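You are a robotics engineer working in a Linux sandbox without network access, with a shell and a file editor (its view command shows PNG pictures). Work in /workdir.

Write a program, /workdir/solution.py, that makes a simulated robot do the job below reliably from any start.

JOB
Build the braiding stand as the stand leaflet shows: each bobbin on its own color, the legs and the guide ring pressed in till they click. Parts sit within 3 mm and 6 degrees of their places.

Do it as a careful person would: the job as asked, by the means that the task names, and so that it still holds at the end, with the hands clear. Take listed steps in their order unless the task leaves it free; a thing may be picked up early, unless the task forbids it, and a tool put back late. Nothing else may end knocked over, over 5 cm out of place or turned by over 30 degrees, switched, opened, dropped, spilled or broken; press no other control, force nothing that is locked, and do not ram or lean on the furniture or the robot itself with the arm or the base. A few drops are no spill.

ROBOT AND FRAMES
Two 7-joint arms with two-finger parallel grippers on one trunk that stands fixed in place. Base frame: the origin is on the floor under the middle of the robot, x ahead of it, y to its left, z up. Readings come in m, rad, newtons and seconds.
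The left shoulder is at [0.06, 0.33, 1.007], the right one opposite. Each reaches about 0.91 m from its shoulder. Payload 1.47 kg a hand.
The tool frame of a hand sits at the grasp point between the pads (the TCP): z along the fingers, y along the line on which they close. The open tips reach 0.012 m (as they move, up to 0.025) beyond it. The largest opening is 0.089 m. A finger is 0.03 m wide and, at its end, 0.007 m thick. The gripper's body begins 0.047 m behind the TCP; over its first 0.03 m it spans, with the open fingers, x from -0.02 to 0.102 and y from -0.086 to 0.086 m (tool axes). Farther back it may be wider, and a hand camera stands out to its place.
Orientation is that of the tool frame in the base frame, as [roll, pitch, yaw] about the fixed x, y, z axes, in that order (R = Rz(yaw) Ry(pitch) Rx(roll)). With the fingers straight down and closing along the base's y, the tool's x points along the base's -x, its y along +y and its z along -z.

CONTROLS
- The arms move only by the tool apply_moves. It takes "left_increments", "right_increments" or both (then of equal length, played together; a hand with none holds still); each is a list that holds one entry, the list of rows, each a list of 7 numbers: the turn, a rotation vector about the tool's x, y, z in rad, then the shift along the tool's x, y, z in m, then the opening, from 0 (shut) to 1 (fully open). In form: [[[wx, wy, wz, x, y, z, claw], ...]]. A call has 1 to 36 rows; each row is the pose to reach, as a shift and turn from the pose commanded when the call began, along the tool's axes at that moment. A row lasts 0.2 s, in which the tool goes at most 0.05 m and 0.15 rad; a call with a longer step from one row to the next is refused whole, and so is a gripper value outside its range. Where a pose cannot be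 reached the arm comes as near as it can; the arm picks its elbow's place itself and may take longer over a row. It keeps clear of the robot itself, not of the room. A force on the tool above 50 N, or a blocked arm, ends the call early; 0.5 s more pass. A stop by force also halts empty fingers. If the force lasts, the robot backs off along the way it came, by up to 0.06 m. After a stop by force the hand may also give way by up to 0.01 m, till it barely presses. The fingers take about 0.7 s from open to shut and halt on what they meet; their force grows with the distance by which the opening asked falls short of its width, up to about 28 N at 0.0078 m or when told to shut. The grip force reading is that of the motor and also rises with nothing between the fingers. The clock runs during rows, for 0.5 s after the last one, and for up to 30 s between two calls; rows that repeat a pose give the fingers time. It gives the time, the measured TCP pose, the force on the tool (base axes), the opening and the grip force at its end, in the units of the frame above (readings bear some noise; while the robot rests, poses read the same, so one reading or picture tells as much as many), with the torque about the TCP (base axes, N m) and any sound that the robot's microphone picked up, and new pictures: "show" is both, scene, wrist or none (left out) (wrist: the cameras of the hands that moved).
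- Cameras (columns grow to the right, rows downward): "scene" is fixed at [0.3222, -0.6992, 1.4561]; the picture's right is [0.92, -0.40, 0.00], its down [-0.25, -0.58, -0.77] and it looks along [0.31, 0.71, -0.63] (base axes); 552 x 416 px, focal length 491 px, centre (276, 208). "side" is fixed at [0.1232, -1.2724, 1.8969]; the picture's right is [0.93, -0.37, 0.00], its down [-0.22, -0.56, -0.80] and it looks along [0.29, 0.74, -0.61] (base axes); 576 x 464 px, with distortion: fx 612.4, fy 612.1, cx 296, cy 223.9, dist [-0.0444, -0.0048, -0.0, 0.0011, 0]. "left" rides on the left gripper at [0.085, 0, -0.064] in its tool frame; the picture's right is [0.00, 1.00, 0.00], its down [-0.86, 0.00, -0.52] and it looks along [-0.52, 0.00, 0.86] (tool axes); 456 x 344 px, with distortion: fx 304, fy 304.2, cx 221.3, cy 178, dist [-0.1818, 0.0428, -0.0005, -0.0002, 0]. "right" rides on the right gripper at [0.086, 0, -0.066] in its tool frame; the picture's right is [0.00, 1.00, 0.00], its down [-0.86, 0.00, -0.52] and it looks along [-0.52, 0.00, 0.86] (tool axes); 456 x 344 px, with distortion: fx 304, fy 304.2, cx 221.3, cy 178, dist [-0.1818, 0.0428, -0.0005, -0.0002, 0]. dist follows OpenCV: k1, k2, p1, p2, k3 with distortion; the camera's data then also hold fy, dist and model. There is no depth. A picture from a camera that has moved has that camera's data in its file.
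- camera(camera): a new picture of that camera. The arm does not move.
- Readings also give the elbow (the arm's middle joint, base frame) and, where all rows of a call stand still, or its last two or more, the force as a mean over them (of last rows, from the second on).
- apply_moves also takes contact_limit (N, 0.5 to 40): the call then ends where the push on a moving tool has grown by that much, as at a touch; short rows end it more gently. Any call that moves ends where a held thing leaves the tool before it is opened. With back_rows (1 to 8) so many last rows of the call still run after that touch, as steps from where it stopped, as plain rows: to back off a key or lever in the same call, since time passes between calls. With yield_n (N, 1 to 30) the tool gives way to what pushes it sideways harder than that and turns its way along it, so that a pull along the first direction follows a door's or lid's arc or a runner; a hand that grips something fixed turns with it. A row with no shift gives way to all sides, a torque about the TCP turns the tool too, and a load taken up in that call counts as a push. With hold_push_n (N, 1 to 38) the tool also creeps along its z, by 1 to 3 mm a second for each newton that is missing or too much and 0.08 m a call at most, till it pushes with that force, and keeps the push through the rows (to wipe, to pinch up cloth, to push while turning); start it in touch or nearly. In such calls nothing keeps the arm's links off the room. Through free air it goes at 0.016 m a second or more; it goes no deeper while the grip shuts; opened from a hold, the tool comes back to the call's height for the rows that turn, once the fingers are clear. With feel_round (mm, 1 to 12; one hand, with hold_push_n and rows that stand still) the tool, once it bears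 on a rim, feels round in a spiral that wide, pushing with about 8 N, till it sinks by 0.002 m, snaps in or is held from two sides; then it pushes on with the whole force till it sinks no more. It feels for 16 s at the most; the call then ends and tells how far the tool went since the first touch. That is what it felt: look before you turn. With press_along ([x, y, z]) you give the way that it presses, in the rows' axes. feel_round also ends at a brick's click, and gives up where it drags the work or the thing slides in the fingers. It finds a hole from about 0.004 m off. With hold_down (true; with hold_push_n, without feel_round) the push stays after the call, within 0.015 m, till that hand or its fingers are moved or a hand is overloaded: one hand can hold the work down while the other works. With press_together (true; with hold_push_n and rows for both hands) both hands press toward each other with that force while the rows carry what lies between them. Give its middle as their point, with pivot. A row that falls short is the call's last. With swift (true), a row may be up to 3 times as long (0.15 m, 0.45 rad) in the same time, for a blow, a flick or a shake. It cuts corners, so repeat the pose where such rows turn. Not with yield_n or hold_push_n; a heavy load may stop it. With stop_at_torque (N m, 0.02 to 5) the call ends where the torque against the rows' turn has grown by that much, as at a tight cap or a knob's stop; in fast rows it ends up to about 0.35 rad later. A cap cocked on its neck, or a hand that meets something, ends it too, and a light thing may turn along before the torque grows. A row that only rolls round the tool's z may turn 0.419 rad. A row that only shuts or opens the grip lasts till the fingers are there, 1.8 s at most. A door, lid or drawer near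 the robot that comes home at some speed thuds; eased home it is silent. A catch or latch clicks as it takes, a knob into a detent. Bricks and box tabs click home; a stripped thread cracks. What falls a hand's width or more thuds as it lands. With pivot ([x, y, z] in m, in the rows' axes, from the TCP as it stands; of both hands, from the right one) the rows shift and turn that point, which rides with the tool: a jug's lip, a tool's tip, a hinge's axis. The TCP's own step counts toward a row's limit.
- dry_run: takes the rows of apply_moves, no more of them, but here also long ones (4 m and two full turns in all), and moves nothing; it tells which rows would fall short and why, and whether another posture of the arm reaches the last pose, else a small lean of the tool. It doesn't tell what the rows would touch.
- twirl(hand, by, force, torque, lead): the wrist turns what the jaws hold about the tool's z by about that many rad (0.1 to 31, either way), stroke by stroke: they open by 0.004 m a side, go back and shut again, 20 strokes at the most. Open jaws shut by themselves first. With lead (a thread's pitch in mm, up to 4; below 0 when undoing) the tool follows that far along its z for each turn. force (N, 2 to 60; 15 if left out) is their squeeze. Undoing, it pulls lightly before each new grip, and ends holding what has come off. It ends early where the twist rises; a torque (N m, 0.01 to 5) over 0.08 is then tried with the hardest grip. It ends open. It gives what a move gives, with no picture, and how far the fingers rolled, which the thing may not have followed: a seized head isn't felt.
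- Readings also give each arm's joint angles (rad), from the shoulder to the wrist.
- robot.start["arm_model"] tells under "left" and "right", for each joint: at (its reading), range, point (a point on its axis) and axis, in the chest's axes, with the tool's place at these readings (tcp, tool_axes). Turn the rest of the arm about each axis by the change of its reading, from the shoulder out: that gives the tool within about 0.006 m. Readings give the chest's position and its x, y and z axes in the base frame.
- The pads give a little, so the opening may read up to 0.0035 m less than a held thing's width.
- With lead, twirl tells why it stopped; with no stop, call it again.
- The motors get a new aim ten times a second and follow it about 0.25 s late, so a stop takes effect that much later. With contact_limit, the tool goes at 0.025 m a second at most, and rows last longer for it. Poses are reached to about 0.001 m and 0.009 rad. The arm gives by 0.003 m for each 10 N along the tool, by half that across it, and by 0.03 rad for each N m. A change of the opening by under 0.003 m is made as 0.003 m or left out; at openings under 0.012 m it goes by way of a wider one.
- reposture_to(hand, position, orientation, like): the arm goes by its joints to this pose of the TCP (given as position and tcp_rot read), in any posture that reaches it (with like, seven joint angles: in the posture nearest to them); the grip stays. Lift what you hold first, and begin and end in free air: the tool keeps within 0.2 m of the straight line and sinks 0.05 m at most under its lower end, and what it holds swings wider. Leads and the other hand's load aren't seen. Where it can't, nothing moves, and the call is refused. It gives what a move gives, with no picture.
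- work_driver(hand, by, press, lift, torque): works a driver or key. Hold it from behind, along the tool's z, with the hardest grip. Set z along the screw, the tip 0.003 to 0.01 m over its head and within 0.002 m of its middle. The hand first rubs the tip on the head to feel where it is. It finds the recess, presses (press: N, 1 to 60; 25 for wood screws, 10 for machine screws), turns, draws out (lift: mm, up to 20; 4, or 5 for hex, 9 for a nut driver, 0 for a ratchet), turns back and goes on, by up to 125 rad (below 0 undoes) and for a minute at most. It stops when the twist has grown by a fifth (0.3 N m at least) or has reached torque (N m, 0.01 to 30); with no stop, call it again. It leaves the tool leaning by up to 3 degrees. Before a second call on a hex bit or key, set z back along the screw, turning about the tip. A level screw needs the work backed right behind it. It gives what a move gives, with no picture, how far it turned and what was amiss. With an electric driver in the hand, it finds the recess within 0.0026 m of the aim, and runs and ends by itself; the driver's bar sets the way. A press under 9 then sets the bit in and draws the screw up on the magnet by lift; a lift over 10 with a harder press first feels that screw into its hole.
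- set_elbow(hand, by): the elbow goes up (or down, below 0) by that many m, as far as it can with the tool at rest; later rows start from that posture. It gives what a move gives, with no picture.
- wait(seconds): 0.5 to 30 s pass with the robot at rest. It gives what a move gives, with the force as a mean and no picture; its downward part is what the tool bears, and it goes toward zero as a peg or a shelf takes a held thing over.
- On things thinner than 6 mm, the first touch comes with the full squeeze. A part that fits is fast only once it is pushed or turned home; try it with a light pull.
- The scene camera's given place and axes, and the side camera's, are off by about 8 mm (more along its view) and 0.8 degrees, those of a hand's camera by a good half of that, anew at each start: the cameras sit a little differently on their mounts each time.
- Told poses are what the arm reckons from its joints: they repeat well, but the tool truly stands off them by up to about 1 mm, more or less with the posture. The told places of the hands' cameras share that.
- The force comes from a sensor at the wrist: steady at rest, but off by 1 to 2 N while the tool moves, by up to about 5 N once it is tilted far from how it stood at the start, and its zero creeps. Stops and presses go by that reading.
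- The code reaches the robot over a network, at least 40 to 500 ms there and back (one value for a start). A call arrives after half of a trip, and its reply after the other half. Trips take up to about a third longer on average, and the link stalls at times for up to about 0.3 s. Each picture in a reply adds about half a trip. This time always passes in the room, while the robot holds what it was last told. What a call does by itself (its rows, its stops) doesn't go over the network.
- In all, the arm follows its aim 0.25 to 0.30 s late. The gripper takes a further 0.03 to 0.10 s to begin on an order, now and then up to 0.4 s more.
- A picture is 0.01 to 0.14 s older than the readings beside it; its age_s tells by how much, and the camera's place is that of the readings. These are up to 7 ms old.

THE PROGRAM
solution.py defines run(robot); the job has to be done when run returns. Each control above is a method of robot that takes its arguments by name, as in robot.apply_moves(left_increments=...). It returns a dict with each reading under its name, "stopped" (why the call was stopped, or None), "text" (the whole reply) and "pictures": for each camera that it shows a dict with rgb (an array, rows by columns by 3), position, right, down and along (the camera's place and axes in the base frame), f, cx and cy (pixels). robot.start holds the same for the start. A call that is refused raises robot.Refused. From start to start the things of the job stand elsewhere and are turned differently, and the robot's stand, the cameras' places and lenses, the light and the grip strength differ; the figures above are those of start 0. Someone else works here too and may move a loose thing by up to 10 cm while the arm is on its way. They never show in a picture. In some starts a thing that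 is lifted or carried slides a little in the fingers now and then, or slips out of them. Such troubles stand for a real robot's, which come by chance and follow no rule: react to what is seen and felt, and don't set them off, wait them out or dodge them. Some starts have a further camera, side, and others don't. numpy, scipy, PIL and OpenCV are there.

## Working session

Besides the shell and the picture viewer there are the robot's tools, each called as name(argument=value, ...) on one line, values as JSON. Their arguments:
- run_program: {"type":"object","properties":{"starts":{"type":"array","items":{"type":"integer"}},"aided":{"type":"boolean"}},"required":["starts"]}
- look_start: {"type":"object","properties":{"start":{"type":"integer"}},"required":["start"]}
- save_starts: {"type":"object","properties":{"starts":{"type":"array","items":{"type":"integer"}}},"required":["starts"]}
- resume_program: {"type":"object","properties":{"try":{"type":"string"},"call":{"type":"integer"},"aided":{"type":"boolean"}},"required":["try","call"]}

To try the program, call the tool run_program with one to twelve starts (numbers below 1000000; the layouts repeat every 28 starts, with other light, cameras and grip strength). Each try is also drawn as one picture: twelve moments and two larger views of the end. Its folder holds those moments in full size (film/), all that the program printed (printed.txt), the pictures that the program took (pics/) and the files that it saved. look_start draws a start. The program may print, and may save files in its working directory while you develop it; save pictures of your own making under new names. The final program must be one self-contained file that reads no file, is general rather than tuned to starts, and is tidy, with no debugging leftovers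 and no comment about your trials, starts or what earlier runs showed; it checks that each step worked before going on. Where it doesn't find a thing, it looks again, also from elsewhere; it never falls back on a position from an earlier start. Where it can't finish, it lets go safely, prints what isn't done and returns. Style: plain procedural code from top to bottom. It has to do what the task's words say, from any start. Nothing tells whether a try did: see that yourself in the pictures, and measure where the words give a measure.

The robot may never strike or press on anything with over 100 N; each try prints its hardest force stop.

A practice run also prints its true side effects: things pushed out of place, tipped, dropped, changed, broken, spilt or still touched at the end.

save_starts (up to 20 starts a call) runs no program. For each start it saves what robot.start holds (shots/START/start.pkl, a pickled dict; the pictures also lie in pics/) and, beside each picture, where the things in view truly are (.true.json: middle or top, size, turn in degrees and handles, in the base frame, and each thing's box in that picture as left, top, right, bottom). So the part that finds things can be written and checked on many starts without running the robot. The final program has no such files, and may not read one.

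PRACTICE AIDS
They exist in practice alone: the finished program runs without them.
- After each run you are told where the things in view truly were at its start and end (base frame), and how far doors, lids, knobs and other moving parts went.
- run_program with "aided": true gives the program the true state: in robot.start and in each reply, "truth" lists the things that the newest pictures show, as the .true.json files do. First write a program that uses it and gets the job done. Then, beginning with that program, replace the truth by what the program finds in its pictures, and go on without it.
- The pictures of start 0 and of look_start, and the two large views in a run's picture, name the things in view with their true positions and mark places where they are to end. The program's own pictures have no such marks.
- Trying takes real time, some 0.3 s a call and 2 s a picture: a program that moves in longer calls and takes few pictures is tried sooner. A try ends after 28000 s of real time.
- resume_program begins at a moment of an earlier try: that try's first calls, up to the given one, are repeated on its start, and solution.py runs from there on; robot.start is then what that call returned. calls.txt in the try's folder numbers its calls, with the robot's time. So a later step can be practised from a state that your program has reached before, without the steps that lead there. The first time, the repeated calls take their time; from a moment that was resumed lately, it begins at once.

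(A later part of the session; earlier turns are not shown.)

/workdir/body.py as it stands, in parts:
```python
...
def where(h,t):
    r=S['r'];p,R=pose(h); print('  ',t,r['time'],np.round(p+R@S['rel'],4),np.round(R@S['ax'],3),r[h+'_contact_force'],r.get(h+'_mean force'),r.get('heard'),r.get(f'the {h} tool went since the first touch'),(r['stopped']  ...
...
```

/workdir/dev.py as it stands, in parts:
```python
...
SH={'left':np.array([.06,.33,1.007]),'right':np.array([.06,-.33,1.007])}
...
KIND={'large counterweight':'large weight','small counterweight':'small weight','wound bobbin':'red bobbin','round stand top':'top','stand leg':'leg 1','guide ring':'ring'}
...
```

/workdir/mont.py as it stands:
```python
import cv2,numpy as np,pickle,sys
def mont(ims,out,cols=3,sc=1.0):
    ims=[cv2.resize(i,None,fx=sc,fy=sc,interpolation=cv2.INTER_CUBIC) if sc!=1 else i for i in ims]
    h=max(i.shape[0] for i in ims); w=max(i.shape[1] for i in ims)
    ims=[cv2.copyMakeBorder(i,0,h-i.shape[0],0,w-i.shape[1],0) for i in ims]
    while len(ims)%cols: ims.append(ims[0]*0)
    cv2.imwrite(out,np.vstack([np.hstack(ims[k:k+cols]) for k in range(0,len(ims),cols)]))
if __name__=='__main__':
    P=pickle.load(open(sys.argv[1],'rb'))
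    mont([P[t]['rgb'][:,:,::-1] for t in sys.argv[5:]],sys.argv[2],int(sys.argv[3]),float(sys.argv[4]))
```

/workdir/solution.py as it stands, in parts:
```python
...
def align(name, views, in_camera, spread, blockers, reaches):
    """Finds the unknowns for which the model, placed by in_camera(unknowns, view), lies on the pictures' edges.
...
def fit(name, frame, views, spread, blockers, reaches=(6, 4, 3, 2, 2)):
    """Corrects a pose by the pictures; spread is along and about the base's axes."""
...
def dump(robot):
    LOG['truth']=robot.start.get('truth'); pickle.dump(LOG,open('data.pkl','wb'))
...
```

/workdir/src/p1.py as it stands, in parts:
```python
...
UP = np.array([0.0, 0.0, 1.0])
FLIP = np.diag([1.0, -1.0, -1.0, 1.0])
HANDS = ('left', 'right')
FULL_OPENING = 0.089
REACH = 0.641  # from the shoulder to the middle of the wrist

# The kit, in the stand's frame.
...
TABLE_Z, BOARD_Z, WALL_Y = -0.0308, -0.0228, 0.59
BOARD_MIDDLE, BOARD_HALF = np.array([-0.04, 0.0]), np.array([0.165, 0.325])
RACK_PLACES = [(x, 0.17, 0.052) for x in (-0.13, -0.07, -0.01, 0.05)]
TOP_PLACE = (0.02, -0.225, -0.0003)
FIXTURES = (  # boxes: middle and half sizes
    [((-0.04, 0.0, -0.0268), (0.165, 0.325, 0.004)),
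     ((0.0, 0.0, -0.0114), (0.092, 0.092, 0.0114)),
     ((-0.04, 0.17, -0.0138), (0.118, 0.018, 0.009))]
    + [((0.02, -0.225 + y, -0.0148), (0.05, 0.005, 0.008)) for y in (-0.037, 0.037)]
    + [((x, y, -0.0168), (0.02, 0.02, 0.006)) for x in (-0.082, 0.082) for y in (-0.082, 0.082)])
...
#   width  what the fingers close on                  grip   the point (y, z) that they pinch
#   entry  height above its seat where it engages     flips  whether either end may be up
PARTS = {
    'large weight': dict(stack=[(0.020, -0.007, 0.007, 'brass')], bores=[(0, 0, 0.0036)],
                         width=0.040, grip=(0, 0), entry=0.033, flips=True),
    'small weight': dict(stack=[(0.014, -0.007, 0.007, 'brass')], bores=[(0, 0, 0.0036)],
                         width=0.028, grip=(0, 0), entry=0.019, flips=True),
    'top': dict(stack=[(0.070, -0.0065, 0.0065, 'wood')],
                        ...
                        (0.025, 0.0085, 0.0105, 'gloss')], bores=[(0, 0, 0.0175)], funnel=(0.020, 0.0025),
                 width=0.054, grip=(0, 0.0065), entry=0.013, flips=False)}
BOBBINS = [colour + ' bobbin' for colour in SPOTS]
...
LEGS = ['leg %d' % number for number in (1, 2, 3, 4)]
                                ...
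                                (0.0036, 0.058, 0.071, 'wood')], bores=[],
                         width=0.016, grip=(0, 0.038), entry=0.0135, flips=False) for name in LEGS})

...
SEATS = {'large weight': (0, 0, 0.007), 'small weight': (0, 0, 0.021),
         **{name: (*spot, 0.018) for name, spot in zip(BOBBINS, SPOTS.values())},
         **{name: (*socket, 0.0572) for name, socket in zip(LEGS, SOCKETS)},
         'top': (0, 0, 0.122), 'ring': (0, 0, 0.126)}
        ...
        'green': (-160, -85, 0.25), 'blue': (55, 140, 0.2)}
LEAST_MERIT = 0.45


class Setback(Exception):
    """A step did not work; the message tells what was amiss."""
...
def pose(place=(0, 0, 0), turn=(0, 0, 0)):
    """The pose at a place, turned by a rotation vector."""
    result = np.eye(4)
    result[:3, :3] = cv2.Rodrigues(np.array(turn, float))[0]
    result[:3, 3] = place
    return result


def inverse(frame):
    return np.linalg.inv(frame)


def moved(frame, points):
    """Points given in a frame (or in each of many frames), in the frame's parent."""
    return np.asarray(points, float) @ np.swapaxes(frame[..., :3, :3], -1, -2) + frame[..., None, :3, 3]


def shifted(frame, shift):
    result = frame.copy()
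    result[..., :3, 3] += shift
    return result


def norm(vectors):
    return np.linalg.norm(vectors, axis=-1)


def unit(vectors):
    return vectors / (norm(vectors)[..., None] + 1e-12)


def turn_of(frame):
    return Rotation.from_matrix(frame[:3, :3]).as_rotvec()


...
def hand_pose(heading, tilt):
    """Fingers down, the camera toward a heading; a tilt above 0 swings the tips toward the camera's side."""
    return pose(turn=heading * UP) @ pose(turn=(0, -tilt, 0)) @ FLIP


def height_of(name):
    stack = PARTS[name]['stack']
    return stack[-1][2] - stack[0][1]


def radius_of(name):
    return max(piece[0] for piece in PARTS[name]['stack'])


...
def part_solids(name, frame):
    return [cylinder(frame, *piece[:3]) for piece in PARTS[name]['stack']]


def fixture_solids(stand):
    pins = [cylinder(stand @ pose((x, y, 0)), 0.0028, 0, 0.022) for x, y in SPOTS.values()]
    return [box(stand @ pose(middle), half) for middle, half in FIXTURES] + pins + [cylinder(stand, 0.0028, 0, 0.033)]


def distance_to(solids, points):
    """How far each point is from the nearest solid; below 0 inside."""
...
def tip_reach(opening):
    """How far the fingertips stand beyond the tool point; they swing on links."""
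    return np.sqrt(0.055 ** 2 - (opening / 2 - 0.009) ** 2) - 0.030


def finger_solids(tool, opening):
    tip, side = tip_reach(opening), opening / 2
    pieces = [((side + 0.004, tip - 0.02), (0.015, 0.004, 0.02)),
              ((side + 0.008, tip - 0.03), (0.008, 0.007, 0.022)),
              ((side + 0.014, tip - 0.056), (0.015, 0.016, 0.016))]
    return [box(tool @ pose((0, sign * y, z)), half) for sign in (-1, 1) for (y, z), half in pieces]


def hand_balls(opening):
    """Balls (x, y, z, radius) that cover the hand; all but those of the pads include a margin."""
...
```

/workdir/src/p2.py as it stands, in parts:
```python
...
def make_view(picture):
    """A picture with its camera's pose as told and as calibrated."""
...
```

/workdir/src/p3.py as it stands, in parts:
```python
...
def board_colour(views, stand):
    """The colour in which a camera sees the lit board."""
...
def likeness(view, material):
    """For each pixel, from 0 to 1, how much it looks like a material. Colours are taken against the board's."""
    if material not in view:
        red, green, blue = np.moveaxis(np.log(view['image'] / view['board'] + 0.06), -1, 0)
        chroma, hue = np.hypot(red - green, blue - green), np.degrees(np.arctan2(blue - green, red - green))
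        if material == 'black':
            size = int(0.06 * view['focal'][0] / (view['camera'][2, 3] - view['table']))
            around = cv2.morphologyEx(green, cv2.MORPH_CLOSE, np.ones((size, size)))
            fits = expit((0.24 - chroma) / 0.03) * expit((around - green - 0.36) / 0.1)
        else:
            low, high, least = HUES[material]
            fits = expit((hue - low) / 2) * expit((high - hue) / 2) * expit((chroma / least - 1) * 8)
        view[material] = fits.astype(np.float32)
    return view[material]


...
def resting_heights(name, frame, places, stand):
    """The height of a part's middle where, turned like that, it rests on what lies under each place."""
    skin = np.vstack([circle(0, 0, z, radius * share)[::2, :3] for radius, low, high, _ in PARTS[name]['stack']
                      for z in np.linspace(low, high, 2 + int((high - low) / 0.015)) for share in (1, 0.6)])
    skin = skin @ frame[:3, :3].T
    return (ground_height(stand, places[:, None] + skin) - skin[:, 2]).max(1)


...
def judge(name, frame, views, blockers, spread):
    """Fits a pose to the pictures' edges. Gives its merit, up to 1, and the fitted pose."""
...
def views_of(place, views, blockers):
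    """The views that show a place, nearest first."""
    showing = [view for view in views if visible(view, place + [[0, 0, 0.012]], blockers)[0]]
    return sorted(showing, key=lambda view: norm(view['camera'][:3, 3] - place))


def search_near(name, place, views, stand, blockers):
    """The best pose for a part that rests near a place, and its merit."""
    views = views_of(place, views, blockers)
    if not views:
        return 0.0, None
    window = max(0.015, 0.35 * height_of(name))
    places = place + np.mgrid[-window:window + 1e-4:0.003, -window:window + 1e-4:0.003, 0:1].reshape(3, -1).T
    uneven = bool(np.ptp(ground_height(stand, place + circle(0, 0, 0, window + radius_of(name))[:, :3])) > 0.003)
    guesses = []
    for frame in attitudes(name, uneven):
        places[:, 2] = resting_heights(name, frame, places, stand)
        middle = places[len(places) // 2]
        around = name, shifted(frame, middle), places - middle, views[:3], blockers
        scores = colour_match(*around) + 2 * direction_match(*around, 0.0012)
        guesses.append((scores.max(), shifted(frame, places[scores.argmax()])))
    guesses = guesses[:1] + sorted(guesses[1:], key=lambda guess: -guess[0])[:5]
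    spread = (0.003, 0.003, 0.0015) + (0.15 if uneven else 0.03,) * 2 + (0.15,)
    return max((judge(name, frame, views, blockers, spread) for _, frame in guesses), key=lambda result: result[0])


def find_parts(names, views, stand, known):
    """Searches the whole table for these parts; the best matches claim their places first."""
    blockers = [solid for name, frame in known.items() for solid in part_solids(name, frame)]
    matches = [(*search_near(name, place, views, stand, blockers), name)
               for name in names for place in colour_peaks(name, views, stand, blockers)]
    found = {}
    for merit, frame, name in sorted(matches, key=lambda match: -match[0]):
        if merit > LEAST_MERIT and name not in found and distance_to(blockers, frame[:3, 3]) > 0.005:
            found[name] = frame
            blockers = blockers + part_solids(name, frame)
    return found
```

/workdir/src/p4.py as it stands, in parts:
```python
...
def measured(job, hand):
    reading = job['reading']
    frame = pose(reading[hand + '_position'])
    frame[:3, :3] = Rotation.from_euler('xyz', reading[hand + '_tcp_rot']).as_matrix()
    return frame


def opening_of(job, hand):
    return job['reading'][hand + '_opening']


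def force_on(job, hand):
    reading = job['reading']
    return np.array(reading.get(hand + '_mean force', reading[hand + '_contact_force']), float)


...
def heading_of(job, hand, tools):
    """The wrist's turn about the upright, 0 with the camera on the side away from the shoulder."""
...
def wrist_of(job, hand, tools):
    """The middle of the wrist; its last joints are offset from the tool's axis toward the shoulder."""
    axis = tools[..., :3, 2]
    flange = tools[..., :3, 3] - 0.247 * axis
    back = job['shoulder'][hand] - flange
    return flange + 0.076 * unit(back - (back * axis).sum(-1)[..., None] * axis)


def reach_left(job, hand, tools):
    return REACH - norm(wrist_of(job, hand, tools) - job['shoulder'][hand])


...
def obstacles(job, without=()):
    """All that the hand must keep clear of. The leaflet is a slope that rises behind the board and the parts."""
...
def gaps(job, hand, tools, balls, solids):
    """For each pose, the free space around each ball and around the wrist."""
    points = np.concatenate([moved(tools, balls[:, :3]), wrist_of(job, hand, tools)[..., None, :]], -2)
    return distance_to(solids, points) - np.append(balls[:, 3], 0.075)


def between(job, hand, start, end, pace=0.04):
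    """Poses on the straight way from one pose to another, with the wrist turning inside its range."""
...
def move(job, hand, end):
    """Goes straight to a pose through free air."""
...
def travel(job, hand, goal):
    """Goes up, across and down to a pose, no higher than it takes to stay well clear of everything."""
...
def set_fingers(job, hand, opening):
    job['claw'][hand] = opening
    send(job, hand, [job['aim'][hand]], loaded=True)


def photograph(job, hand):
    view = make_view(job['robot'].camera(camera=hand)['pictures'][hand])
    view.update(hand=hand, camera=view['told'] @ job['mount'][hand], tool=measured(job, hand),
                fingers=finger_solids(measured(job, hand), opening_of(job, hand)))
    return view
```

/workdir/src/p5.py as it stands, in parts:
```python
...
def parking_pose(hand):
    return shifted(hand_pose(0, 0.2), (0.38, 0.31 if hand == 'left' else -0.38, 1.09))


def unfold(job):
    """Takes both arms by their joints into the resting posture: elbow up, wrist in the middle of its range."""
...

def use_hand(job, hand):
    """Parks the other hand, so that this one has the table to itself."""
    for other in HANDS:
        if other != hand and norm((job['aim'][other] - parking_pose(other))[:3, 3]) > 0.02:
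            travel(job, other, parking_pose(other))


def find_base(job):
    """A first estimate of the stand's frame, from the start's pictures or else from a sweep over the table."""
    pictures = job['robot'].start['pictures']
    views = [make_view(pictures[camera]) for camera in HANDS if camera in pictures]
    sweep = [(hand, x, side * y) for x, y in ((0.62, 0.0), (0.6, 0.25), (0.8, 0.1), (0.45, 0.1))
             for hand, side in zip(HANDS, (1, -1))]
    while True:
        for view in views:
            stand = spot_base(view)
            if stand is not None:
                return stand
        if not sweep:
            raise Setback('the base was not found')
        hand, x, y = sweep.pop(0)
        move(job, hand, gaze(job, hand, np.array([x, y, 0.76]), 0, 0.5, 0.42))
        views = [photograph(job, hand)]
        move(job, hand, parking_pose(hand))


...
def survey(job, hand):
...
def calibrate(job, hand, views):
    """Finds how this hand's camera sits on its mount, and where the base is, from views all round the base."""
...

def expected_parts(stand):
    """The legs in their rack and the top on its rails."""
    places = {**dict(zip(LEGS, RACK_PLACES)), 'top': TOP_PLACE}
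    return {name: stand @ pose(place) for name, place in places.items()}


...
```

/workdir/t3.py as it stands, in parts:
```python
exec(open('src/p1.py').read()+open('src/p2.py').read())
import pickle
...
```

```bash
cd /workdir && python - <<'E'
import re
p='src/p1.py'; s=open(p).read()
s=s.replace('''REACH = 0.641  # from the shoulder to the middle of the wrist
''','''REACH, UPPER_ARM, FOREARM = 0.641, 0.298, 0.352  # the reach is from the shoulder to the middle of the wrist
ROOM = 0.014  # how much wider than a part the fingers open
STANDOFF = 0.06  # how far back from a grasp the hand waits and looks
HOVER = 0.012  # how far above its pin or socket a part waits
''')
s=s.replace('''#   entry  height above its seat where it engages     flips  whether either end may be up
''','''#   entry  height above its seat where it engages     flips  whether either end may be up
#   proud  how far above its seat it stays till it is pressed in
''')
s=s.replace("width=0.054, grip=(0, 0.0065), entry=0.013, flips=False)}","width=0.054, grip=(0, 0.0065), entry=0.013, flips=False, proud=0.004)}")
s=s.replace("width=0.016, grip=(0, 0.038), entry=0.0135, flips=False) for name in LEGS})","width=0.016, grip=(0, 0.038), entry=0.0135, flips=False, proud=0.001) for name in LEGS})")
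open(p,'w').write(s)

p='src/p3.py'; s=open(p).read()
s=s.replace('''        red, green, blue = np.moveaxis(np.log(view['image'] / view['board'] + 0.06), -1, 0)''','''        red, green, blue = np.moveaxis(np.log(view['image'] / view['board']['colour'] + 0.06), -1, 0)''')
s=s.replace("(view['camera'][2, 3] - view['table']))","(view['camera'][2, 3] - view['board']['height']))")
old=s[s.index("    guesses = guesses[:1] + sorted"):s.index("def find_parts")]
new='''    results = []
    for _, frame in guesses[:1] + sorted(guesses[1:], key=lambda guess: -guess[0])[:5]:
        upright = frame[2, 2]
        lean = 0.004 if abs(upright) == 1 else 0.15 if uneven else 0.03
        merit, frame = judge(name, frame, views, blockers, (0.003, 0.003, 0.0015, lean, lean, 0.15))
        results.append((merit - 0.02 * (upright < 1) - 0.06 * (upright < -0.5), frame))
    return max(results, key=lambda result: result[0])


'''
s=s.replace(old,new)
open(p,'w').write(s)

p='src/p4.py'; s=open(p).read()
s=s.replace("view.update(hand=hand, camera=view['told'] @ job['mount'][hand], tool=measured(job, hand),\n                fingers=","view.update(camera=view['told'] @ job['mount'][hand], board=job['board'][hand],\n                fingers=")
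open(p,'w').write(s)

p='src/p5.py'; s=open(p).read()
old=s[s.index("def use_hand"):s.index("def find_base")]
new='''def set_stand(job, stand):
    """Takes a better estimate of the stand's frame; all that was placed against the former one goes along."""
    change = stand @ inverse(job['stand'])
    job['parts'] = {name: change @ frame for name, frame in job['parts'].items()}
    for view in job['views']:
        view['camera'] = change @ view['camera']
    job['stand'] = job['stands'][job['hand']] = stand


def use_hand(job, hand):
    """Parks the other hand, so that this one has the table to itself, and takes up this hand's reckoning."""
    if hand != job['hand']:
        travel(job, job['hand'], parking_pose(job['hand']))
        job['hand'] = hand
        set_stand(job, job['stands'][hand])


'''
s=s.replace(old,new)
s=s[:s.index("def expected_parts")]
s+='''def blockers_of(job, without=()):
    """What may hide a part from a camera: the base, the rack and the other parts."""
    return fixture_solids(job['stand'])[1:3] + [solid for name, frame in job['parts'].items() if name not in without
                                                for solid in part_solids(name, frame)]


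def refit_stand(job, views, blockers, spread):
    """Corrects the stand's frame by the spots and sockets in view. Tells whether they matched."""
    stand, shares = fit('base', job['stand'], views, (spread, spread, spread / 3, 0, 0, 3 * spread), blockers)
    if max(shares) > 0.45:
        set_stand(job, stand)
    return max(shares) > 0.45


def take_stock(job):
    """Looks the table over with both hands and finds every part that is not yet built in."""
    job['views'] = []
    for hand in sorted(HANDS, key=lambda hand: hand != job['hand']):
        views = survey(job, hand)
        if not job['board'][hand] or not refit_stand(job, views[-3:], blockers_of(job)[2:], 0.005):
            set_stand(job, calibrate(job, hand, views))
        job['board'][hand].update(colour=board_colour(views, job['stand']), height=job['stand'][2, 3] + BOARD_Z)
        job['views'] += views
    for name in set(job['parts']) - set(job['done']):
        blockers = blockers_of(job, [name])
        views = views_of(job['parts'][name][:3, 3], job['views'], blockers)
        if name in LEGS + ['top'] and views:
            merit, job['parts'][name] = judge(name, job['parts'][name], views, blockers, STANDING)
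            if merit > LEAST_MERIT:
                continue
        del job['parts'][name]
    missing = [name for name in SEATS if name not in job['parts']]
    job['parts'].update(find_parts(missing, job['views'], job['stand'], job['parts']))


def new_job(robot):
    """The state of the work: what the robot was last told, what it knows of the table, and what is done."""
    start = robot.start
    job = dict(robot=robot, reading=start, clicks=0, hand='left', held=None, parts={}, views=[], done=[],
               claw={hand: FULL_OPENING for hand in HANDS}, mount={hand: np.eye(4) for hand in HANDS},
               board={hand: {} for hand in HANDS})
    job['aim'] = {hand: measured(job, hand) for hand in HANDS}
    job['shoulder'] = {hand: np.add(start['chest position'], start['arm_model'][hand]['point'][0]) for hand in HANDS}
    return job


def get_ready(job):
    """Brings the arms into their working posture and finds the base; the rack and the rails go with it."""
    unfold(job)
    job['stand'] = find_base(job)
    job['stands'] = {hand: job['stand'] for hand in HANDS}
    job['parts'] = {name: job['stand'] @ pose(place) for name, place in zip(LEGS + ['top'], RACK_PLACES + [TOP_PLACE])}


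'''
open(p,'w').write(s)
p='src/p1.py'; s=open(p).read()
s=s.replace("LEAST_MERIT = 0.45\n","LEAST_MERIT = 0.45\nSTANDING = (0.002, 0.002, 0.001, 0.004, 0.004, 0.05)  # how far a part that stands upright may be off its known pose\n")
open(p,'w').write(s)
E
cat > src/p6.py <<'E'
# ---------------------------------------------------------------- planning

def spins():
    """24 turns about a part's axis."""
    return np.array([pose(turn=angle * UP) for angle in np.arange(24) * np.pi / 12])


def grasps_for(name):
    """The ways to hold a part, as poses of the tool in the part's frame, and the cost of each for a poor hold."""
    part, tools, costs = PARTS[name], [], []
    tip, (side, height) = tip_reach(part['width']), part['grip']
    line = [(0, 0, z) for radius, low, high, _ in part['stack'] if 2 * radius > part['width'] - 0.003
            for z in np.arange(low + 0.0005, high, 0.001)]
    ways = ([(0, 0, side), (0, 0, -side)] if side else
            itertools.product(np.radians(np.arange(-90, 91, 10)), (-0.007, 0, 0.007), [0]))
    for (lean, shift, side), depth in itertools.product(ways, (0.001, 0.003, 0.0045, 0.008, 0.012, 0.0155)):
        tool = pose((0, side, height)) @ hand_pose(0, lean) @ pose((shift, 0, depth - tip))
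        across, _, along = moved(inverse(tool), line).T
        covered = ((np.abs(across) < 0.0125) & (along < tip) & (along > tip - 0.035)).sum()
        if covered > 3:
            tools.append(tool)
            costs.append(6 / covered + 25 * abs(shift))
    return np.array(tools), np.array(costs)


def wrist_bend(job, hand, tools):
    """The angle by which the hand points down from the line of the forearm, with the elbow up."""
    arm = wrist_of(job, hand, tools) - job['shoulder'][hand]
    length, outward = norm(arm), unit(arm * (1, 1, 0))
    corner = np.arccos(np.clip((FOREARM ** 2 + length ** 2 - UPPER_ARM ** 2) / (2 * FOREARM * length), -1, 1))
    pitch = np.arctan2(-tools[:, 2, 2], (tools[:, :3, 2] * outward).sum(1))
    return pitch - (corner + 0.224 - np.arcsin(arm[:, 2] / length))


def pose_costs(job, hand, tools, name, frame, width, rise):
    """What speaks against each pose for taking or leaving a part that is at frame; inf rules a pose out.

    The open hand comes and goes along its fingers; closed to the width, it rises or sinks by rise.
    """
    shape, tools = tools.shape[:-2], tools.reshape(-1, 4, 4)
    raised, halfway, back = shifted(tools, rise * UP), *(tools @ pose((0, 0, -STANDOFF * k)) for k in (0.5, 1))
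    tilt, turn = np.arccos(np.clip(-tools[:, 2, 2], -1, 1)), heading_of(job, hand, tools)[0]
    spare = np.min([reach_left(job, hand, poses) for poses in (tools, raised, back)], 0)
    bend = np.minimum(wrist_bend(job, hand, tools), wrist_bend(job, hand, back))
    costs = (tilt ** 2 + 0.02 * turn ** 2 + 0.5 * (turn / 2.3) ** 6 + 0.7 * np.exp(-spare / 0.015)
             + 0.7 * expit((0.15 - bend) / 0.1))
    costs[(tilt > 1.1) | (np.abs(turn) > 2.6) | (spare < 0.002)] = np.inf
    solids = obstacles(job, [name])
    upright = solids[len(FIXTURES):]
    own = [] if name == 'top' else part_solids(name, frame)
    for poses, opening, things, scale in (
            (tools, width, solids, 0.0015), (tools, width + ROOM, solids, 0.0015), (tools, width + ROOM, upright, 0.003),
            (halfway, width + ROOM, solids + own, 0.003), (back, width + ROOM, solids + own, 0.005),
            (raised, width, solids, 0.005)):
        live = np.flatnonzero(np.isfinite(costs))
        free = gaps(job, hand, poses[live], hand_balls(opening), things).min(1)
        costs[live] += np.where(free < 0.001, np.inf, np.exp(-np.maximum(free, 0) / scale))
    return costs.reshape(shape)


def plan(job, hand, name, target):
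    """The best way for a hand to bring a part to a target.

    Gives its cost, the part's pose and the tool's as it is taken, and the part's pose as it is left.
    """
    part, step = PARTS[name], 6 if name == 'top' else 1
    grasps, hold = grasps_for(name)
    tools, best = spins()[:, None] @ grasps, (np.inf, None, None, None)
    rest = shifted(target, part.get('proud', 0) * UP)
    places = pose_costs(job, hand, rest @ tools, name, rest, part['width'], part['entry'] + HOVER)
    places = places.reshape(-1, step, len(grasps))
    for frame in [job['parts'][name]] + [job['parts'][name] @ FLIP] * part['flips']:
        wrist_turns = 3 - np.einsum('...ij,ij', (frame @ tools)[..., :3, :3], job['aim'][hand][:3, :3])
        costs = (pose_costs(job, hand, frame @ tools, name, frame, part['width'], 0.03) + 0.04 * wrist_turns
                 + hold + np.tile(places.min(0), (len(places), 1)))
        spin, grasp = np.unravel_index(costs.argmin(), costs.shape)
        if costs[spin, grasp] < best[0]:
            turn = places[:, spin % step, grasp].argmin() * step + spin % step - spin
            best = costs[spin, grasp], frame, frame @ tools[spin, grasp], target @ spins()[turn]
    return best


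def seat_of(job, name):
    return job['stand'] @ pose(SEATS[name])


def free_patch(job, name):
    """A place on the board with room for a part and the fingers, as near to both hands as can be."""
    size = max(radius_of(name), height_of(name) / 2)
    grid = np.mgrid[-1:1:28j, -1:1:56j].reshape(2, -1).T * (BOARD_HALF - 0.03) + BOARD_MIDDLE
    points = moved(job['stand'], np.c_[grid, np.full(len(grid), BOARD_Z + 0.01)])
    others = [solid for other, frame in job['parts'].items() if other != name for solid in part_solids(other, frame)]
    room = distance_to(fixture_solids(job['stand'])[1:] + others, points) - size
    far = np.max([norm(points - job['shoulder'][hand]) for hand in HANDS], 0)
    return points[np.argmin(far + np.exp(-room / 0.015))]


def resting_pose(job, name, frame, place):
    """A part's pose where, turned like frame, it rests at a place."""
    frame = shifted(frame, -frame[:3, 3])
    return shifted(frame, (*place[:2], resting_heights(name, frame, place[None], job['stand'])[0]))


def choose(job, name):
    """The hand for a part and where it is to bring it: its seat, or else first a free patch, for a better grasp.

    On that patch the part is left upright, or leaning so little that it rights itself, or lying toward the arm.
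    """
    options = [(plan(job, hand, name, seat_of(job, name))[0], hand, None) for hand in HANDS]
    if min(option[0] for option in options) > 5:
        place = free_patch(job, name)
        tilts = {0: 3, 0.25: 3.3, -0.25: 3.3, 0.5: 4, -0.5: 4, np.pi / 2: 6} if name in BOBBINS else {0: 3}
        for hand, (tilt, cost) in itertools.product(HANDS, ({np.pi / 2: 3} if name in LEGS else tilts).items()):
            away = place - job['shoulder'][hand]
            turned = pose(turn=np.arctan2(away[1], away[0]) * UP) @ pose(turn=(0, tilt, 0))
            target = resting_pose(job, name, turned, place)
            options.append((plan(job, hand, name, target)[0] + cost, hand, target))
    cost, hand, target = min(options, key=lambda option: option[0])
    if cost == np.inf:
        raise Setback('no grasp was found')
    return hand, target


E
cat > src/p7.py <<'E'
# ---------------------------------------------------------------- handling

def feel_to(job, hand, end):
    """Goes slowly to a pose and stops at a touch. Gives how far short it ended."""
    for _ in range(3):
        poses = between(job, hand, job['aim'][hand], end, 0.004)
        if send(job, hand, poses[:30], contact_limit=4) or norm((measured(job, hand) - end)[:3, 3]) < 0.002:
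            break
    return norm((measured(job, hand) - end)[:3, 3])


def look_again(job, hand, name):
    """Renews a part's pose from a close picture. Tells whether it was still where it was thought to be."""
    known, close, blockers = job['parts'][name], photograph(job, hand), blockers_of(job, [name])
    merit, frame = judge(name, known, [close], blockers, STANDING)
    if merit < LEAST_MERIT or name not in LEGS + ['top']:
        merit, frame = search_near(name, known[:3, 3], [close], job['stand'], blockers)
        if merit < LEAST_MERIT - 0.1:
            raise Setback('it is no longer where it was seen')
        if norm((frame - known)[:3, 3]) < 0.006:
            merit, frame = search_near(name, frame[:3, 3], [close] + job['views'], job['stand'], blockers)
    job['parts'][name] = frame
    return norm((frame - known)[:3, 3]) < 0.01


def check_hold(job, hand, name):
    if abs(opening_of(job, hand) - PARTS[name]['width'] + 0.001) > 0.004:
        raise Setback('the fingers stand at %.1f mm' % (1000 * opening_of(job, hand)))


def pick_up(job, hand, name, target):
    """Takes a part and lifts it; target is its seat where None. Gives the pose in which to leave it."""
    confirmed = False
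    for _ in range(4):
        cost, frame, tool, goal = plan(job, hand, name, seat_of(job, name) if target is None else target)
        if cost == np.inf:
            raise Setback('no grasp was found')
        set_fingers(job, hand, PARTS[name]['width'] + ROOM)
        travel(job, hand, tool @ pose((0, 0, -STANDOFF)))
        if confirmed:
            break
        confirmed = look_again(job, hand, name)
    else:
        raise Setback('it did not stay in one place')
    job['way out'] = job['aim'][hand]
    if feel_to(job, hand, tool) > 0.004:
        raise Setback('the fingers touched something on their way to it')
    set_fingers(job, hand, 0)
    check_hold(job, hand, name)
    grasp = inverse(measured(job, hand)) @ frame
    job['held'], job['origin'] = (name, grasp), job['parts'].pop(name)
    move(job, hand, shifted(measured(job, hand), 0.03 * UP))
    job['way out'] = None
    check_hold(job, hand, name)
    return goal


def look_in_hand(job, hand):
    """Takes a picture from which it corrects both how the part sits in the fingers and where the stand is."""
    (name, grasp), view, tool = job['held'], photograph(job, hand), measured(job, hand)
    pinch = pose((0, 0, tip_reach(PARTS[name]['width']) - 0.008))

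    def slid(change):
        return pinch @ pose(change[:3], change[3:]) @ inverse(pinch) @ grasp

    change, (share,) = align(name, [view], lambda change, view: inverse(view['camera']) @ tool @ slid(change),
                             (0.002, 0.0005, 0.001, 0.005, 0.04, 0.005), [], (10, 7, 4, 3, 2, 2))
    if share > 0.3:
        job['held'] = name, slid(change)
    refit_stand(job, [view], blockers_of(job)[2:] + part_solids(name, tool @ job['held'][1]), 0.0015)


def relax(job, hand, zero):
    """Takes the load off the hand."""
    for _ in range(4):
        load = force_on(job, hand) - zero
        if norm(load) < 2.5:
            break
        send(job, hand, [shifted(job['aim'][hand], load * (0.0004, 0.0004, 0.0006))], loaded=True)


def bear_down(job, hand, zero, force):
    """Presses straight down, up to a click or that force, and steers against the arm's sideways give."""
    start, aim, clicks = measured(job, hand), job['aim'][hand], job['clicks']
    for _ in range(30):
        load, now = force_on(job, hand) - zero, measured(job, hand)
        if job['clicks'] > clicks or load[2] > force or now[2, 3] < start[2, 3] - 0.012:
            break
        step = 0.8 * (start - now)[:3, 3] + 0.0003 * load
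        step[2] = -min(0.003, 0.0012 + (force - load[2]) / 3000)
        ahead = shifted(job['aim'][hand], step) @ pose(turn=0.7 * turn_of(inverse(now) @ start))
        if send(job, hand, [ahead] * 2, loaded=True):
            break
    else:
        raise Setback('the push did not build up')
    back = shifted(aim, (measured(job, hand) - start)[2, 3] * UP)
    send(job, hand, between(job, hand, job['aim'][hand], back, 0.008), loaded=True)
    relax(job, hand, zero)


def lower_onto(job, hand, goal, entry):
    """Lowers the held part onto its pin or into its socket, which begins at entry above the goal."""
    name, grasp = job['held']
    tool, proud = goal @ inverse(grasp), PARTS[name].get('proud', 0)

    def gap():
        return (measured(job, hand) - tool)[2, 3]

    move(job, hand, shifted(tool, (entry + 0.005) * UP))
    zero = force_on(job, hand)
    feel_to(job, hand, shifted(tool, -0.004 * UP))
    if entry and gap() > max(entry - 0.005, proud + 0.003):
        send(job, hand, [job['aim'][hand]] * 5, hold_push_n=9, feel_round=4, press_along=(-tool[2, :3]).tolist())
        relax(job, hand, zero)
    if proud + 0.002 < gap() < entry - 0.004:
        bear_down(job, hand, zero, 9)
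    return gap() < proud + 0.0035, zero


def let_go(job, hand, frame):
    """Opens the fingers, leaves the part at frame and draws back."""
    name = job['held'][0]
    set_fingers(job, hand, PARTS[name]['width'] + ROOM)
    job['parts'][name], job['held'] = frame, None
    move(job, hand, measured(job, hand) @ pose((0, 0, -STANDOFF)))


def put_down(job, hand, goal):
    """Leaves the held part on a free patch."""
    name, grasp = job['held']
    travel(job, hand, shifted(goal @ inverse(grasp), 0.025 * UP))
    lower_onto(job, hand, goal, 0)
    rights_itself = goal[2, 2] > 0.8
    let_go(job, hand, resting_pose(job, name, np.eye(4), goal[:3, 3]) if rights_itself else goal)
    job['views'] = []


def insert(job, hand, goal):
    """Brings the held part into its seat and leaves it there. Tells whether it clicked."""
    name = job['held'][0]
    part, on_stand, clicks = PARTS[name], inverse(job['stand']) @ goal, job['clicks']

    def hover():
        return shifted(job['stand'] @ on_stand @ inverse(job['held'][1]), (part['entry'] + HOVER) * UP)

    travel(job, hand, hover())
    for _ in range(3):
        check_hold(job, hand, name)
        look_in_hand(job, hand)
        move(job, hand, hover())
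        seated, zero = lower_onto(job, hand, job['stand'] @ on_stand, part['entry'])
        if seated:
            break
        move(job, hand, hover())
    else:
        raise Setback('it did not go into its seat')
    if name in LEGS and job['clicks'] == clicks:
        bear_down(job, hand, zero, 15)
    check_hold(job, hand, name)
    let_go(job, hand, seat_of(job, name))
    return job['clicks'] > clicks


def press_home(job, hand, name):
    """Presses a part down with the fingertips: a leg on its shoulder, the ring on its flange. Tells whether it clicked."""
    seat, clicks = seat_of(job, name), job['clicks']
    opening, height = (0.007, 0.058) if name in LEGS else (0.038, 0.0105)
    height += PARTS[name]['proud'] + 0.004
    tools = []
    for lean in np.radians(np.arange(-30, 31, 5)):
        edge = pose((0, 0, -0.007 * np.tan(abs(lean)))) if name in LEGS else pose((0.012 * np.sign(lean), 0, 0))
        tools.append(pose((0, 0, height)) @ hand_pose(0, lean) @ edge @ pose((0, 0, -tip_reach(opening))))
    tools = (seat @ spins()[:, None] @ np.array(tools)).reshape(-1, 4, 4)
    costs = pose_costs(job, hand, tools, name, seat, opening, 0.01) + 8 * (1 + tools[:, 2, 2])
    if costs.min() == np.inf:
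        raise Setback('no way to press it was found')
    tool = tools[costs.argmin()]
    set_fingers(job, hand, opening + ROOM * (name in LEGS))
    travel(job, hand, tool @ pose((0, 0, -0.03)))
    job['way out'] = job['aim'][hand]
    feel_to(job, hand, tool)
    zero = force_on(job, hand)
    if name in LEGS:
        set_fingers(job, hand, 0)
    feel_to(job, hand, shifted(measured(job, hand), -0.012 * UP))
    if job['clicks'] == clicks:
        bear_down(job, hand, zero, 42)
    set_fingers(job, hand, opening + ROOM * (name in LEGS))
    move(job, hand, tool @ pose((0, 0, -STANDOFF)))
    job['way out'] = None
    return job['clicks'] > clicks


def in_seat(job, hand, name):
    """Whether a picture shows the part in its seat."""
    seat = seat_of(job, name)
    merit, frame = judge(name, seat, [photograph(job, hand)], blockers_of(job, [name]), STANDING)
    return merit > 0.3 and norm((frame - seat)[:3, 3]) < 0.005


def build_in(job, name):
    """Does one step of the leaflet, or else sets the part down where it can be grasped better."""
    if name not in job['parts']:
        raise Setback('it was not found')
    hand, target = choose(job, name)
    use_hand(job, hand)
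    goal = pick_up(job, hand, name, target)
    if target is not None:
        put_down(job, hand, goal)
        return
    clicked = insert(job, hand, goal)
    if not in_seat(job, hand, name):
        raise Setback('the picture does not show it in its seat')
    if 'proud' in PARTS[name] and not clicked and not press_home(job, hand, name):
        raise Setback('it did not click')
    job['done'].append(name)


def run(robot):
    job = new_job(robot)
    get_ready(job)
    take_stock(job)
    for name in SEATS:
        for _ in range(3):
            if name not in job['done']:
                build_in(job, name)
    travel(job, job['hand'], parking_pose(job['hand']))
E
cat > src/dev_rec.py <<'E'


import pickle,sys,time
np.set_printoptions(precision=4,suppress=True,linewidth=170)
LOG=dict(views=[],sends=[],events=[])
JOB={}
def say(*a):
    t=JOB['job']['reading']['time'] if 'job' in JOB else 0
    LOG['events'].append('%6.1f '%t+' '.join(str(x) for x in a))
_new_job=new_job
def new_job(robot):
    JOB['job']=_new_job(robot); return JOB['job']
_photograph=photograph
def photograph(job,hand):
    robot=job['robot']; got={}
    class R:
        def camera(self,**k):
            got['r']=robot.camera(**k); return got['r']
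    job['robot']=R()
    try: v=_photograph(job,hand)
    finally: job['robot']=robot
    pic=dict(got['r']['pictures'][hand])
    LOG['views'].append(dict(tag=sys._getframe(1).f_code.co_name,hand=hand,pic=pic,tool=measured(job,hand),opening=opening_of(job,hand),truth=got['r'].get('truth'),
        q=job['reading'][hand+'_joint angles'],time=job['reading']['time'],parts=dict(job['parts']),stand=job.get('stand'),held=job['held'],mount=job['mount'][hand],done=list(job['done']),board=dict(job['board'][hand])))
    JOB['truth']=got['r'].get('truth')
    return v
_send=send
def send(job,hand,poses,loaded=False,**o):
    r=_send(job,hand,poses,loaded,**o); R=job['reading']
    who=sys._getframe(1).f_code.co_name
    LOG['sends'].append(dict(hand=hand,who=who,end=poses[-1],o=o,r={k:v for k,v in R.items() if k not in('pictures','truth')}))
    lag=(measured(job,hand)-poses[-1])[:3,3]*1000
    if who not in('move',) or r or R.get('heard') or (norm(lag)>3 and len(poses)<20):
        say('   ',who,hand[0],measured(job,hand)[:3,3],'lag',lag.round(1),'F',force_on(job,hand).round(1),'op',R[hand+'_opening'],R.get('heard') or '',(r or '')[:110],R[hand+'_joint angles'] if who=='move' else '')
    return r
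def mm(v): return (np.array(v)*1000).round(1)
def near_truth(frame):
    T=JOB.get('truth')
    if not T: return ''
    t=min(T,key=lambda t:norm(frame[:3,3]-t['centre'])); return 'truth %s err %s tilt %s'%(t['name'],mm(frame[:3,3]-t['centre']),t['tilt'])
def wrap(name,after):
    f=globals()[name]
    def g(*a,**k):
        t=time.process_time(); r=f(*a,**k); after(r,time.process_time()-t,*a); return r
    globals()[name]=g
def deg(f): return round(float(np.degrees(np.arccos(np.clip(f[2,2],-1,1)))),1)
wrap('choose',lambda r,t,job,name:say('CHOOSE',name,r[0],'seat' if r[1] is None else ('relay',r[1][:3,3],deg(r[1])),'%.1fs'%t))
def _plan(r,t,job,hand,name,target):
    if r[1] is None: say('  plan',hand,'none'); return
    g=inverse(r[2])@r[1]; pl=r[3]@inverse(g)
    say('  plan',hand,'%.2f'%r[0],'pick tilt %.0f turn %.1f'%(180-deg(r[2]),heading_of(job,hand,r[2])[0]),'place tilt %.0f turn %.1f'%(180-deg(pl),heading_of(job,hand,pl)[0]),'grasp',mm(g[:3,3]),'%.1fs'%t)
wrap('plan',_plan)
wrap('look_again',lambda r,t,job,hand,name:say('  look',r,job['parts'][name][:3,3],deg(job['parts'][name]),near_truth(job['parts'][name]),'%.1fs'%t))
def _judge(r,t,name,frame,*a):
    who=sys._getframe(2).f_code.co_name
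    if who in('in_seat','look_again','take_stock'): say('  judge',who,name,'%.2f'%r[0],mm((r[1]-frame)[:3,3]))
wrap('judge',_judge)
def _sn(r,t,name,place,*a):
    if sys._getframe(2).f_code.co_name=='look_again': say('  search %.2f'%r[0],'' if r[1] is None else (mm(r[1][:3,3]-place),deg(r[1])))
wrap('search_near',_sn)
def _al(r,t,name,*a):
    who=sys._getframe(2).f_code.co_name
    if who in('look_in_hand','calibrate') or name=='base': say('  align',who,name,mm(r[0]),np.round(r[1],2))
wrap('align',_al)
wrap('look_in_hand',lambda r,t,job,hand:say('  in hand',near_truth(measured(job,hand)@job['held'][1]),'stand',job['stand'][:3,3]))
wrap('lower_onto',lambda r,t,job,hand,goal,entry:say('  lowered',r[0],mm((measured(job,hand)@job['held'][1]-goal)[:3,3])))
wrap('take_stock',lambda r,t,job:say('STOCK %.0fs'%t,job['stands']['left'][:3,3],job['stands']['right'][:3,3],{n:(f[:3,3].round(3).tolist(),deg(f)) for n,f in job['parts'].items() if n not in job['done']}))
_init=Setback.__init__
def _sb(self,*a): _init(self,*a); say('SETBACK',*a)
Setback.__init__=_sb
_run=run
def run(robot):
    try: _run(robot)
    finally:
        LOG['truth']=robot.start.get('truth'); pickle.dump(LOG,open('data.pkl','wb')); open('log.txt','w').write('\n'.join(LOG['events'])+'\n')
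E
cat > mk.sh <<'E'
#!/bin/bash
cd /workdir; cat src/p[1-8].py "$@" > solution.py; python -c "import solution" && wc -l solution.py
E
chmod +x mk.sh; ./mk.sh src/dev_rec.py
```

```text
1353 solution.py
```

```bash
cd /workdir && cat > t9.py <<'E'
# finder on recorded surveys -> layouts/NN.pkl
from dev import *
import dev
os.makedirs('layouts',exist_ok=True)
def stock(path):
    D=pickle.load(open(path,'rb')); job=dict(mount={h:np.eye(4) for h in HANDS},shoulder=SH,parts={},done=[],held=None,views=[],hand='left',board={h:{} for h in HANDS})
    def sv(job,hand):
        dev_use(job,hand); out=[]
        for v in [v for v in D['views'] if v['hand']==hand and v['tag']=='survey'][:7]:
            w=make_view(v['pic']); w.update(board=job['board'][hand],fingers=finger_solids(v['tool'],v['opening'])); out.append(w)
        return out
    def dev_use(job,hand):
        if hand!=job['hand']: job['hand']=hand; set_stand(job,job['stands'][hand])
    dev.survey=sv
    job['stand']=D['views'][-1]['stand'] if D['views'][0]['stand'] is None else D['views'][0]['stand']; job['stands']={h:job['stand'] for h in HANDS}
    job['parts'] = {name: job['stand'] @ pose(place) for name, place in zip(LEGS + ['top'], RACK_PLACES + [TOP_PLACE])}
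    take_stock(job)
    T={}
    for tr in [D['truth']]+[v['truth'] for v in D['views'][:14]]:
        for t in tr or []: T[(t['name'],tuple(t['centre']))]=t
    return job,list(T.values())
if __name__=='__main__':
  for path in sys.argv[1:]:
    t0=time.time(); job,T=stock(path+'/data.pkl'); s=int(path.split('start')[1].strip('/'))
    b=[t for t in T if t['name']=='stand base'][0]['centre']
    print(path,'%.0fs'%(time.time()-t0),'stand err',[((job['stands'][h][:3,3]-[b[0],b[1],.7708])*1000).round(1) for h in HANDS],'MISSING' if len(job['parts'])<12 else '',set(SEATS)-set(job['parts']) or '')
    for n,f in job['parts'].items():
        t=min(T,key=lambda t:norm(f[:3,3]-t['centre'])); e=(f[:3,3]-t['centre'])*1000-(job['stand'][:3,3]-[b[0],b[1],.7708])*1000; tilt=np.degrees(np.arccos(np.clip(f[2,2],-1,1)))
        if norm(e)>2.5 or abs(tilt-t['tilt'])>3 or t['name']!=[k for k,v in KIND.items() if v.split()[0 if 'weight' in v or 'leg' in v else -1] in n][0]: print('    ',n,t['name'],e.round(1),'tilt %.0f/%d'%(tilt,t['tilt']))
    pickle.dump(dict(stand=job['stand'],parts=job['parts']),open('layouts/%02d.pkl'%(s%28),'wb'))
E
(OMP_NUM_THREADS=1 python t9.py runs/014_start{28,29,30,31,32,33} > v/a.txt 2>&1 &  OMP_NUM_THREADS=1 python t9.py runs/014_start{34,35,36,37,38,39} > v/b.txt 2>&1; wait); cat v/a.txt v/b.txt
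```

```text
runs/014_start28 30s stand err [array([1.3, 0.3, 1. ]), array([ 0.9, -2. , -1.3])]  
     small weight small counterweight [-0.5  1.6 -2. ] tilt 0/0
runs/014_start29 25s stand err [array([-0.4,  1.2,  0.9]), array([ 0.2,  0.6, -0.2])]  
     red bobbin wound bobbin [-0.3  0.7 -1.1] tilt 15/19
runs/014_start30 29s stand err [array([ 0.6, -2.1,  1.3]), array([-0.4, -0.2, -1. ])]  
runs/014_start31 21s stand err [array([-0.5, -1. ,  1.5]), array([-0.8, -0.1, -0.6])]  
runs/014_start32 26s stand err [array([-0.3, -1. ,  1. ]), array([-0.3, -0.6, -1.2])]  
runs/014_start33 23s stand err [array([-0.2,  1.8,  1.8]), array([-0.9,  1.2, -0.8])]  
     small weight small counterweight [ 1.4 -0.5  0.3] tilt 32/24
runs/014_start34 21s stand err [array([0.1, 1.2, 0.9]), array([ 0.2, -0.4,  0.1])]  
     small weight small counterweight [ 0.  -0.5 -0.1] tilt 40/35
runs/014_start35 27s stand err [array([-1. ,  0.3,  1.3]), array([ 1.4,  0.1, -0.6])]  
     green bobbin wound bobbin [-0.4  0.3 -0.6] tilt 12/15
runs/014_start36 25s stand err [array([-0.9,  0.3,  1.3]), array([-0.2, -0.1, -1.4])]  
     ring guide ring [ 5.2 -0.4  4.2] tilt 10/23
runs/014_start37 35s stand err [array([0.7, 2. , 0.9]), array([ 0.1, -0.4, -1.1])]  
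runs/014_start38 23s stand err [array([ 1.5, -0.9,  2.1]), array([ 0.1, -0.3, -0.6])]  
     small weight small counterweight [ 0. -0.  1.] tilt 37/30
     blue bobbin wound bobbin [-1.1  0.2  0.3] tilt 14/19
runs/014_start39 22s stand err [array([1. , 1. , 1.7]), array([ 0.7, -0.7, -0. ])]  
```

```bash
cd /workdir && cat > t10.py <<'E'
# planner + travel on a mock robot
from dev import *
import dev
def mock(L,verbose=True):
    job=dict(shoulder=SH,parts=dict(L['parts']),stand=L['stand'],stands={h:L['stand'] for h in HANDS},done=[],held=None,views=[],hand='left',clicks=0,claw={h:.089 for h in HANDS},aim={h:parking_pose(h) for h in HANDS})
    def _send(job,hand,poses,loaded=False,**o):
        job['aim'][hand]=poses[-1]
        if reach_left(job,hand,np.array(poses)).min()<-.005: print('   OUT OF REACH')
    dev.send=_send; dev.measured=lambda job,h:job['aim'][h]; dev.tuck_elbow=lambda *a:None
    dev.opening_of=lambda job,h:max(job['claw'][h],PARTS[job['cur']]['width'] if job['claw'][h]==0 else 0)
    dev.look_again=lambda *a:True; dev.look_in_hand=lambda *a:None; dev.in_seat=lambda *a:True; dev.force_on=lambda *a:np.zeros(3); dev.bear_down=lambda *a:None
    dev.feel_to=lambda job,h,end:(_send(job,h,[end if dev.sys._getframe(1).f_code.co_name!='lower_onto' else shifted(end,.004*UP)]),0)[1]
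    def _plan(job,hand,name,target):
        r=PL(job,hand,name,target); job['last']=(hand,r); return r
    dev.plan=_plan
    def _pc(*a):
        r=PC(*a); job['pc']=(a[2],r); return r
    dev.pose_costs=_pc
    out=[]
    for name in SEATS:
        job['cur']=name
        for k in range(4):
            if name in job['done']: break
            t0=time.time(); msg=''
            try: build_in(job,name)
            except Setback as e:
                msg=str(e)
                if 'click' in msg: 
                    job['done'].append(name); T,c=job['pc']; c=c+8*(1+T[:,2,2]); msg='press %.0f/%.1f'%(deg(T[c.argmin()]),c.min())
                else:
                    msg='!!!! '+msg; job['done'].append(name); job['held']=None; job['parts'][name]=seat_of(job,name); job['aim']={h:parking_pose(h) for h in HANDS}
            h,r=job['last']
            if r[1] is None: out.append((name,np.inf,msg)); continue
            g=inverse(r[2])@r[1]; pl=r[3]@inverse(g)
            out.append((name,r[0],'%s %s pick %2.0f/%4.1f place %2.0f/%4.1f g%s %s %.0fs'%(h[0],'seat' if name in job['done'] else 'RELAY%.0f'%(180-deg(r[3])),deg(r[2]),heading_of(job,h,r[2])[0],deg(pl),heading_of(job,h,pl)[0],(g[:3,3]*1000).round(0),msg,time.time()-t0)))
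    return out
PL,PC=dev.plan,dev.pose_costs
deg=lambda f:180-np.degrees(np.arccos(np.clip(f[2,2],-1,1)))
if __name__=='__main__':
    lim=float(sys.argv[1])
    for k in sys.argv[2:]:
        print('layout',k)
        for n,c,m in mock(pickle.load(open('layouts/%02d.pkl'%int(k),'rb'))):
            if c>lim or '!!' in m or 'RELAY' in m: print('  %-13s %.2f %s'%(n,c,m))
E
OMP_NUM_THREADS=1 python t10.py 0 0 3
```

```text
layout 0
  large weight  1.08 l seat pick 10/ 0.7 place 10/-0.1 g[ 0.  0. 23.]  1s
  small weight  1.45 r seat pick 10/ 0.7 place 10/ 0.0 g[-0.  0. 24.]  1s
  red bobbin    0.70 r seat pick 20/-0.6 place 20/ 0.1 g[ 0. -0. 20.]  1s
  green bobbin  inf !!!! no grasp was found
  yellow bobbin 0.32 l seat pick  0/ 0.0 place  0/-0.0 g[ 0. -0. 20.]  1s
  blue bobbin   0.80 l seat pick 20/ 0.1 place 20/-0.2 g[ 0.  0. 24.]  1s
  leg 1         0.57 r seat pick 20/-0.3 place 20/ 0.1 g[-13.   0.  56.] press 15/0.4 1s
  leg 2         0.51 l seat pick 10/ 0.3 place 10/-0.1 g[-7.  0. 58.] press 10/0.4 1s
  leg 3         0.38 l seat pick 10/-0.3 place 10/ 0.0 g[-7.  0. 58.] press 10/0.2 1s
  leg 4         0.39 l seat pick 10/-0.1 place 10/-0.1 g[-7.  0. 58.] press 5/0.1 1s
  top           0.95 r seat pick  0/ 0.0 place  0/ 1.3 g[-0. 43.  6.]  0s
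  ring          1.82 r seat pick 10/ 0.8 place 10/ 0.0 g[-1. -0. 25.] press 15/0.4 1s
layout 3
  large weight  1.19 l seat pick 10/ 0.6 place 10/ 0.1 g[ 0. -0. 23.]  1s
  small weight  1.85 r seat pick 20/-1.0 place 20/-0.0 g[-7.  0. 24.]  1s
  red bobbin    3.77 l seat pick 29/ 1.3 place 60/ 0.6 g[-7.  0. 24.]  1s
  green bobbin  1.05 l seat pick 20/ 1.6 place 20/-1.8 g[-0.  0. 20.]  1s
  yellow bobbin 0.38 l seat pick  0/-0.6 place  0/-0.1 g[-0.  0. 20.]  1s
  blue bobbin   0.89 l seat pick 20/-0.5 place 20/-0.1 g[ 0.  0. 22.]  1s
  leg 1         0.78 l seat pick 20/-0.6 place 20/-0.1 g[-13.   0.  56.] press 20/0.8 1s
  leg 2         0.60 l seat pick 20/-0.6 place 20/ 0.0 g[-13.   0.  56.] press 15/0.5 1s
  leg 3         0.43 l seat pick 10/-0.1 place 10/-0.1 g[-7. -0. 58.] press 10/0.2 1s
  leg 4         0.56 l seat pick 20/-0.1 place 20/-0.2 g[-13.  -0.  56.] press 5/0.2 1s
  top           0.94 r RELAY0 pick  0/-1.3 place  0/ 0.6 g[  0. -43.  19.]  0s
  top           0.92 r RELAY0 pick  0/-0.2 place  0/ 0.2 g[ 0. 43. 19.]  0s
  top           0.92 r RELAY0 pick  0/-0.2 place  0/ 0.2 g[ 0. 43. 19.]  0s
  top           0.92 r RELAY0 pick  0/-0.2 place  0/ 0.2 g[ 0. 43. 19.]  0s
  ring          1.50 l seat pick 16/-0.4 place 20/ 0.4 g[-2.  0. 24.] press 15/0.5 1s
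```

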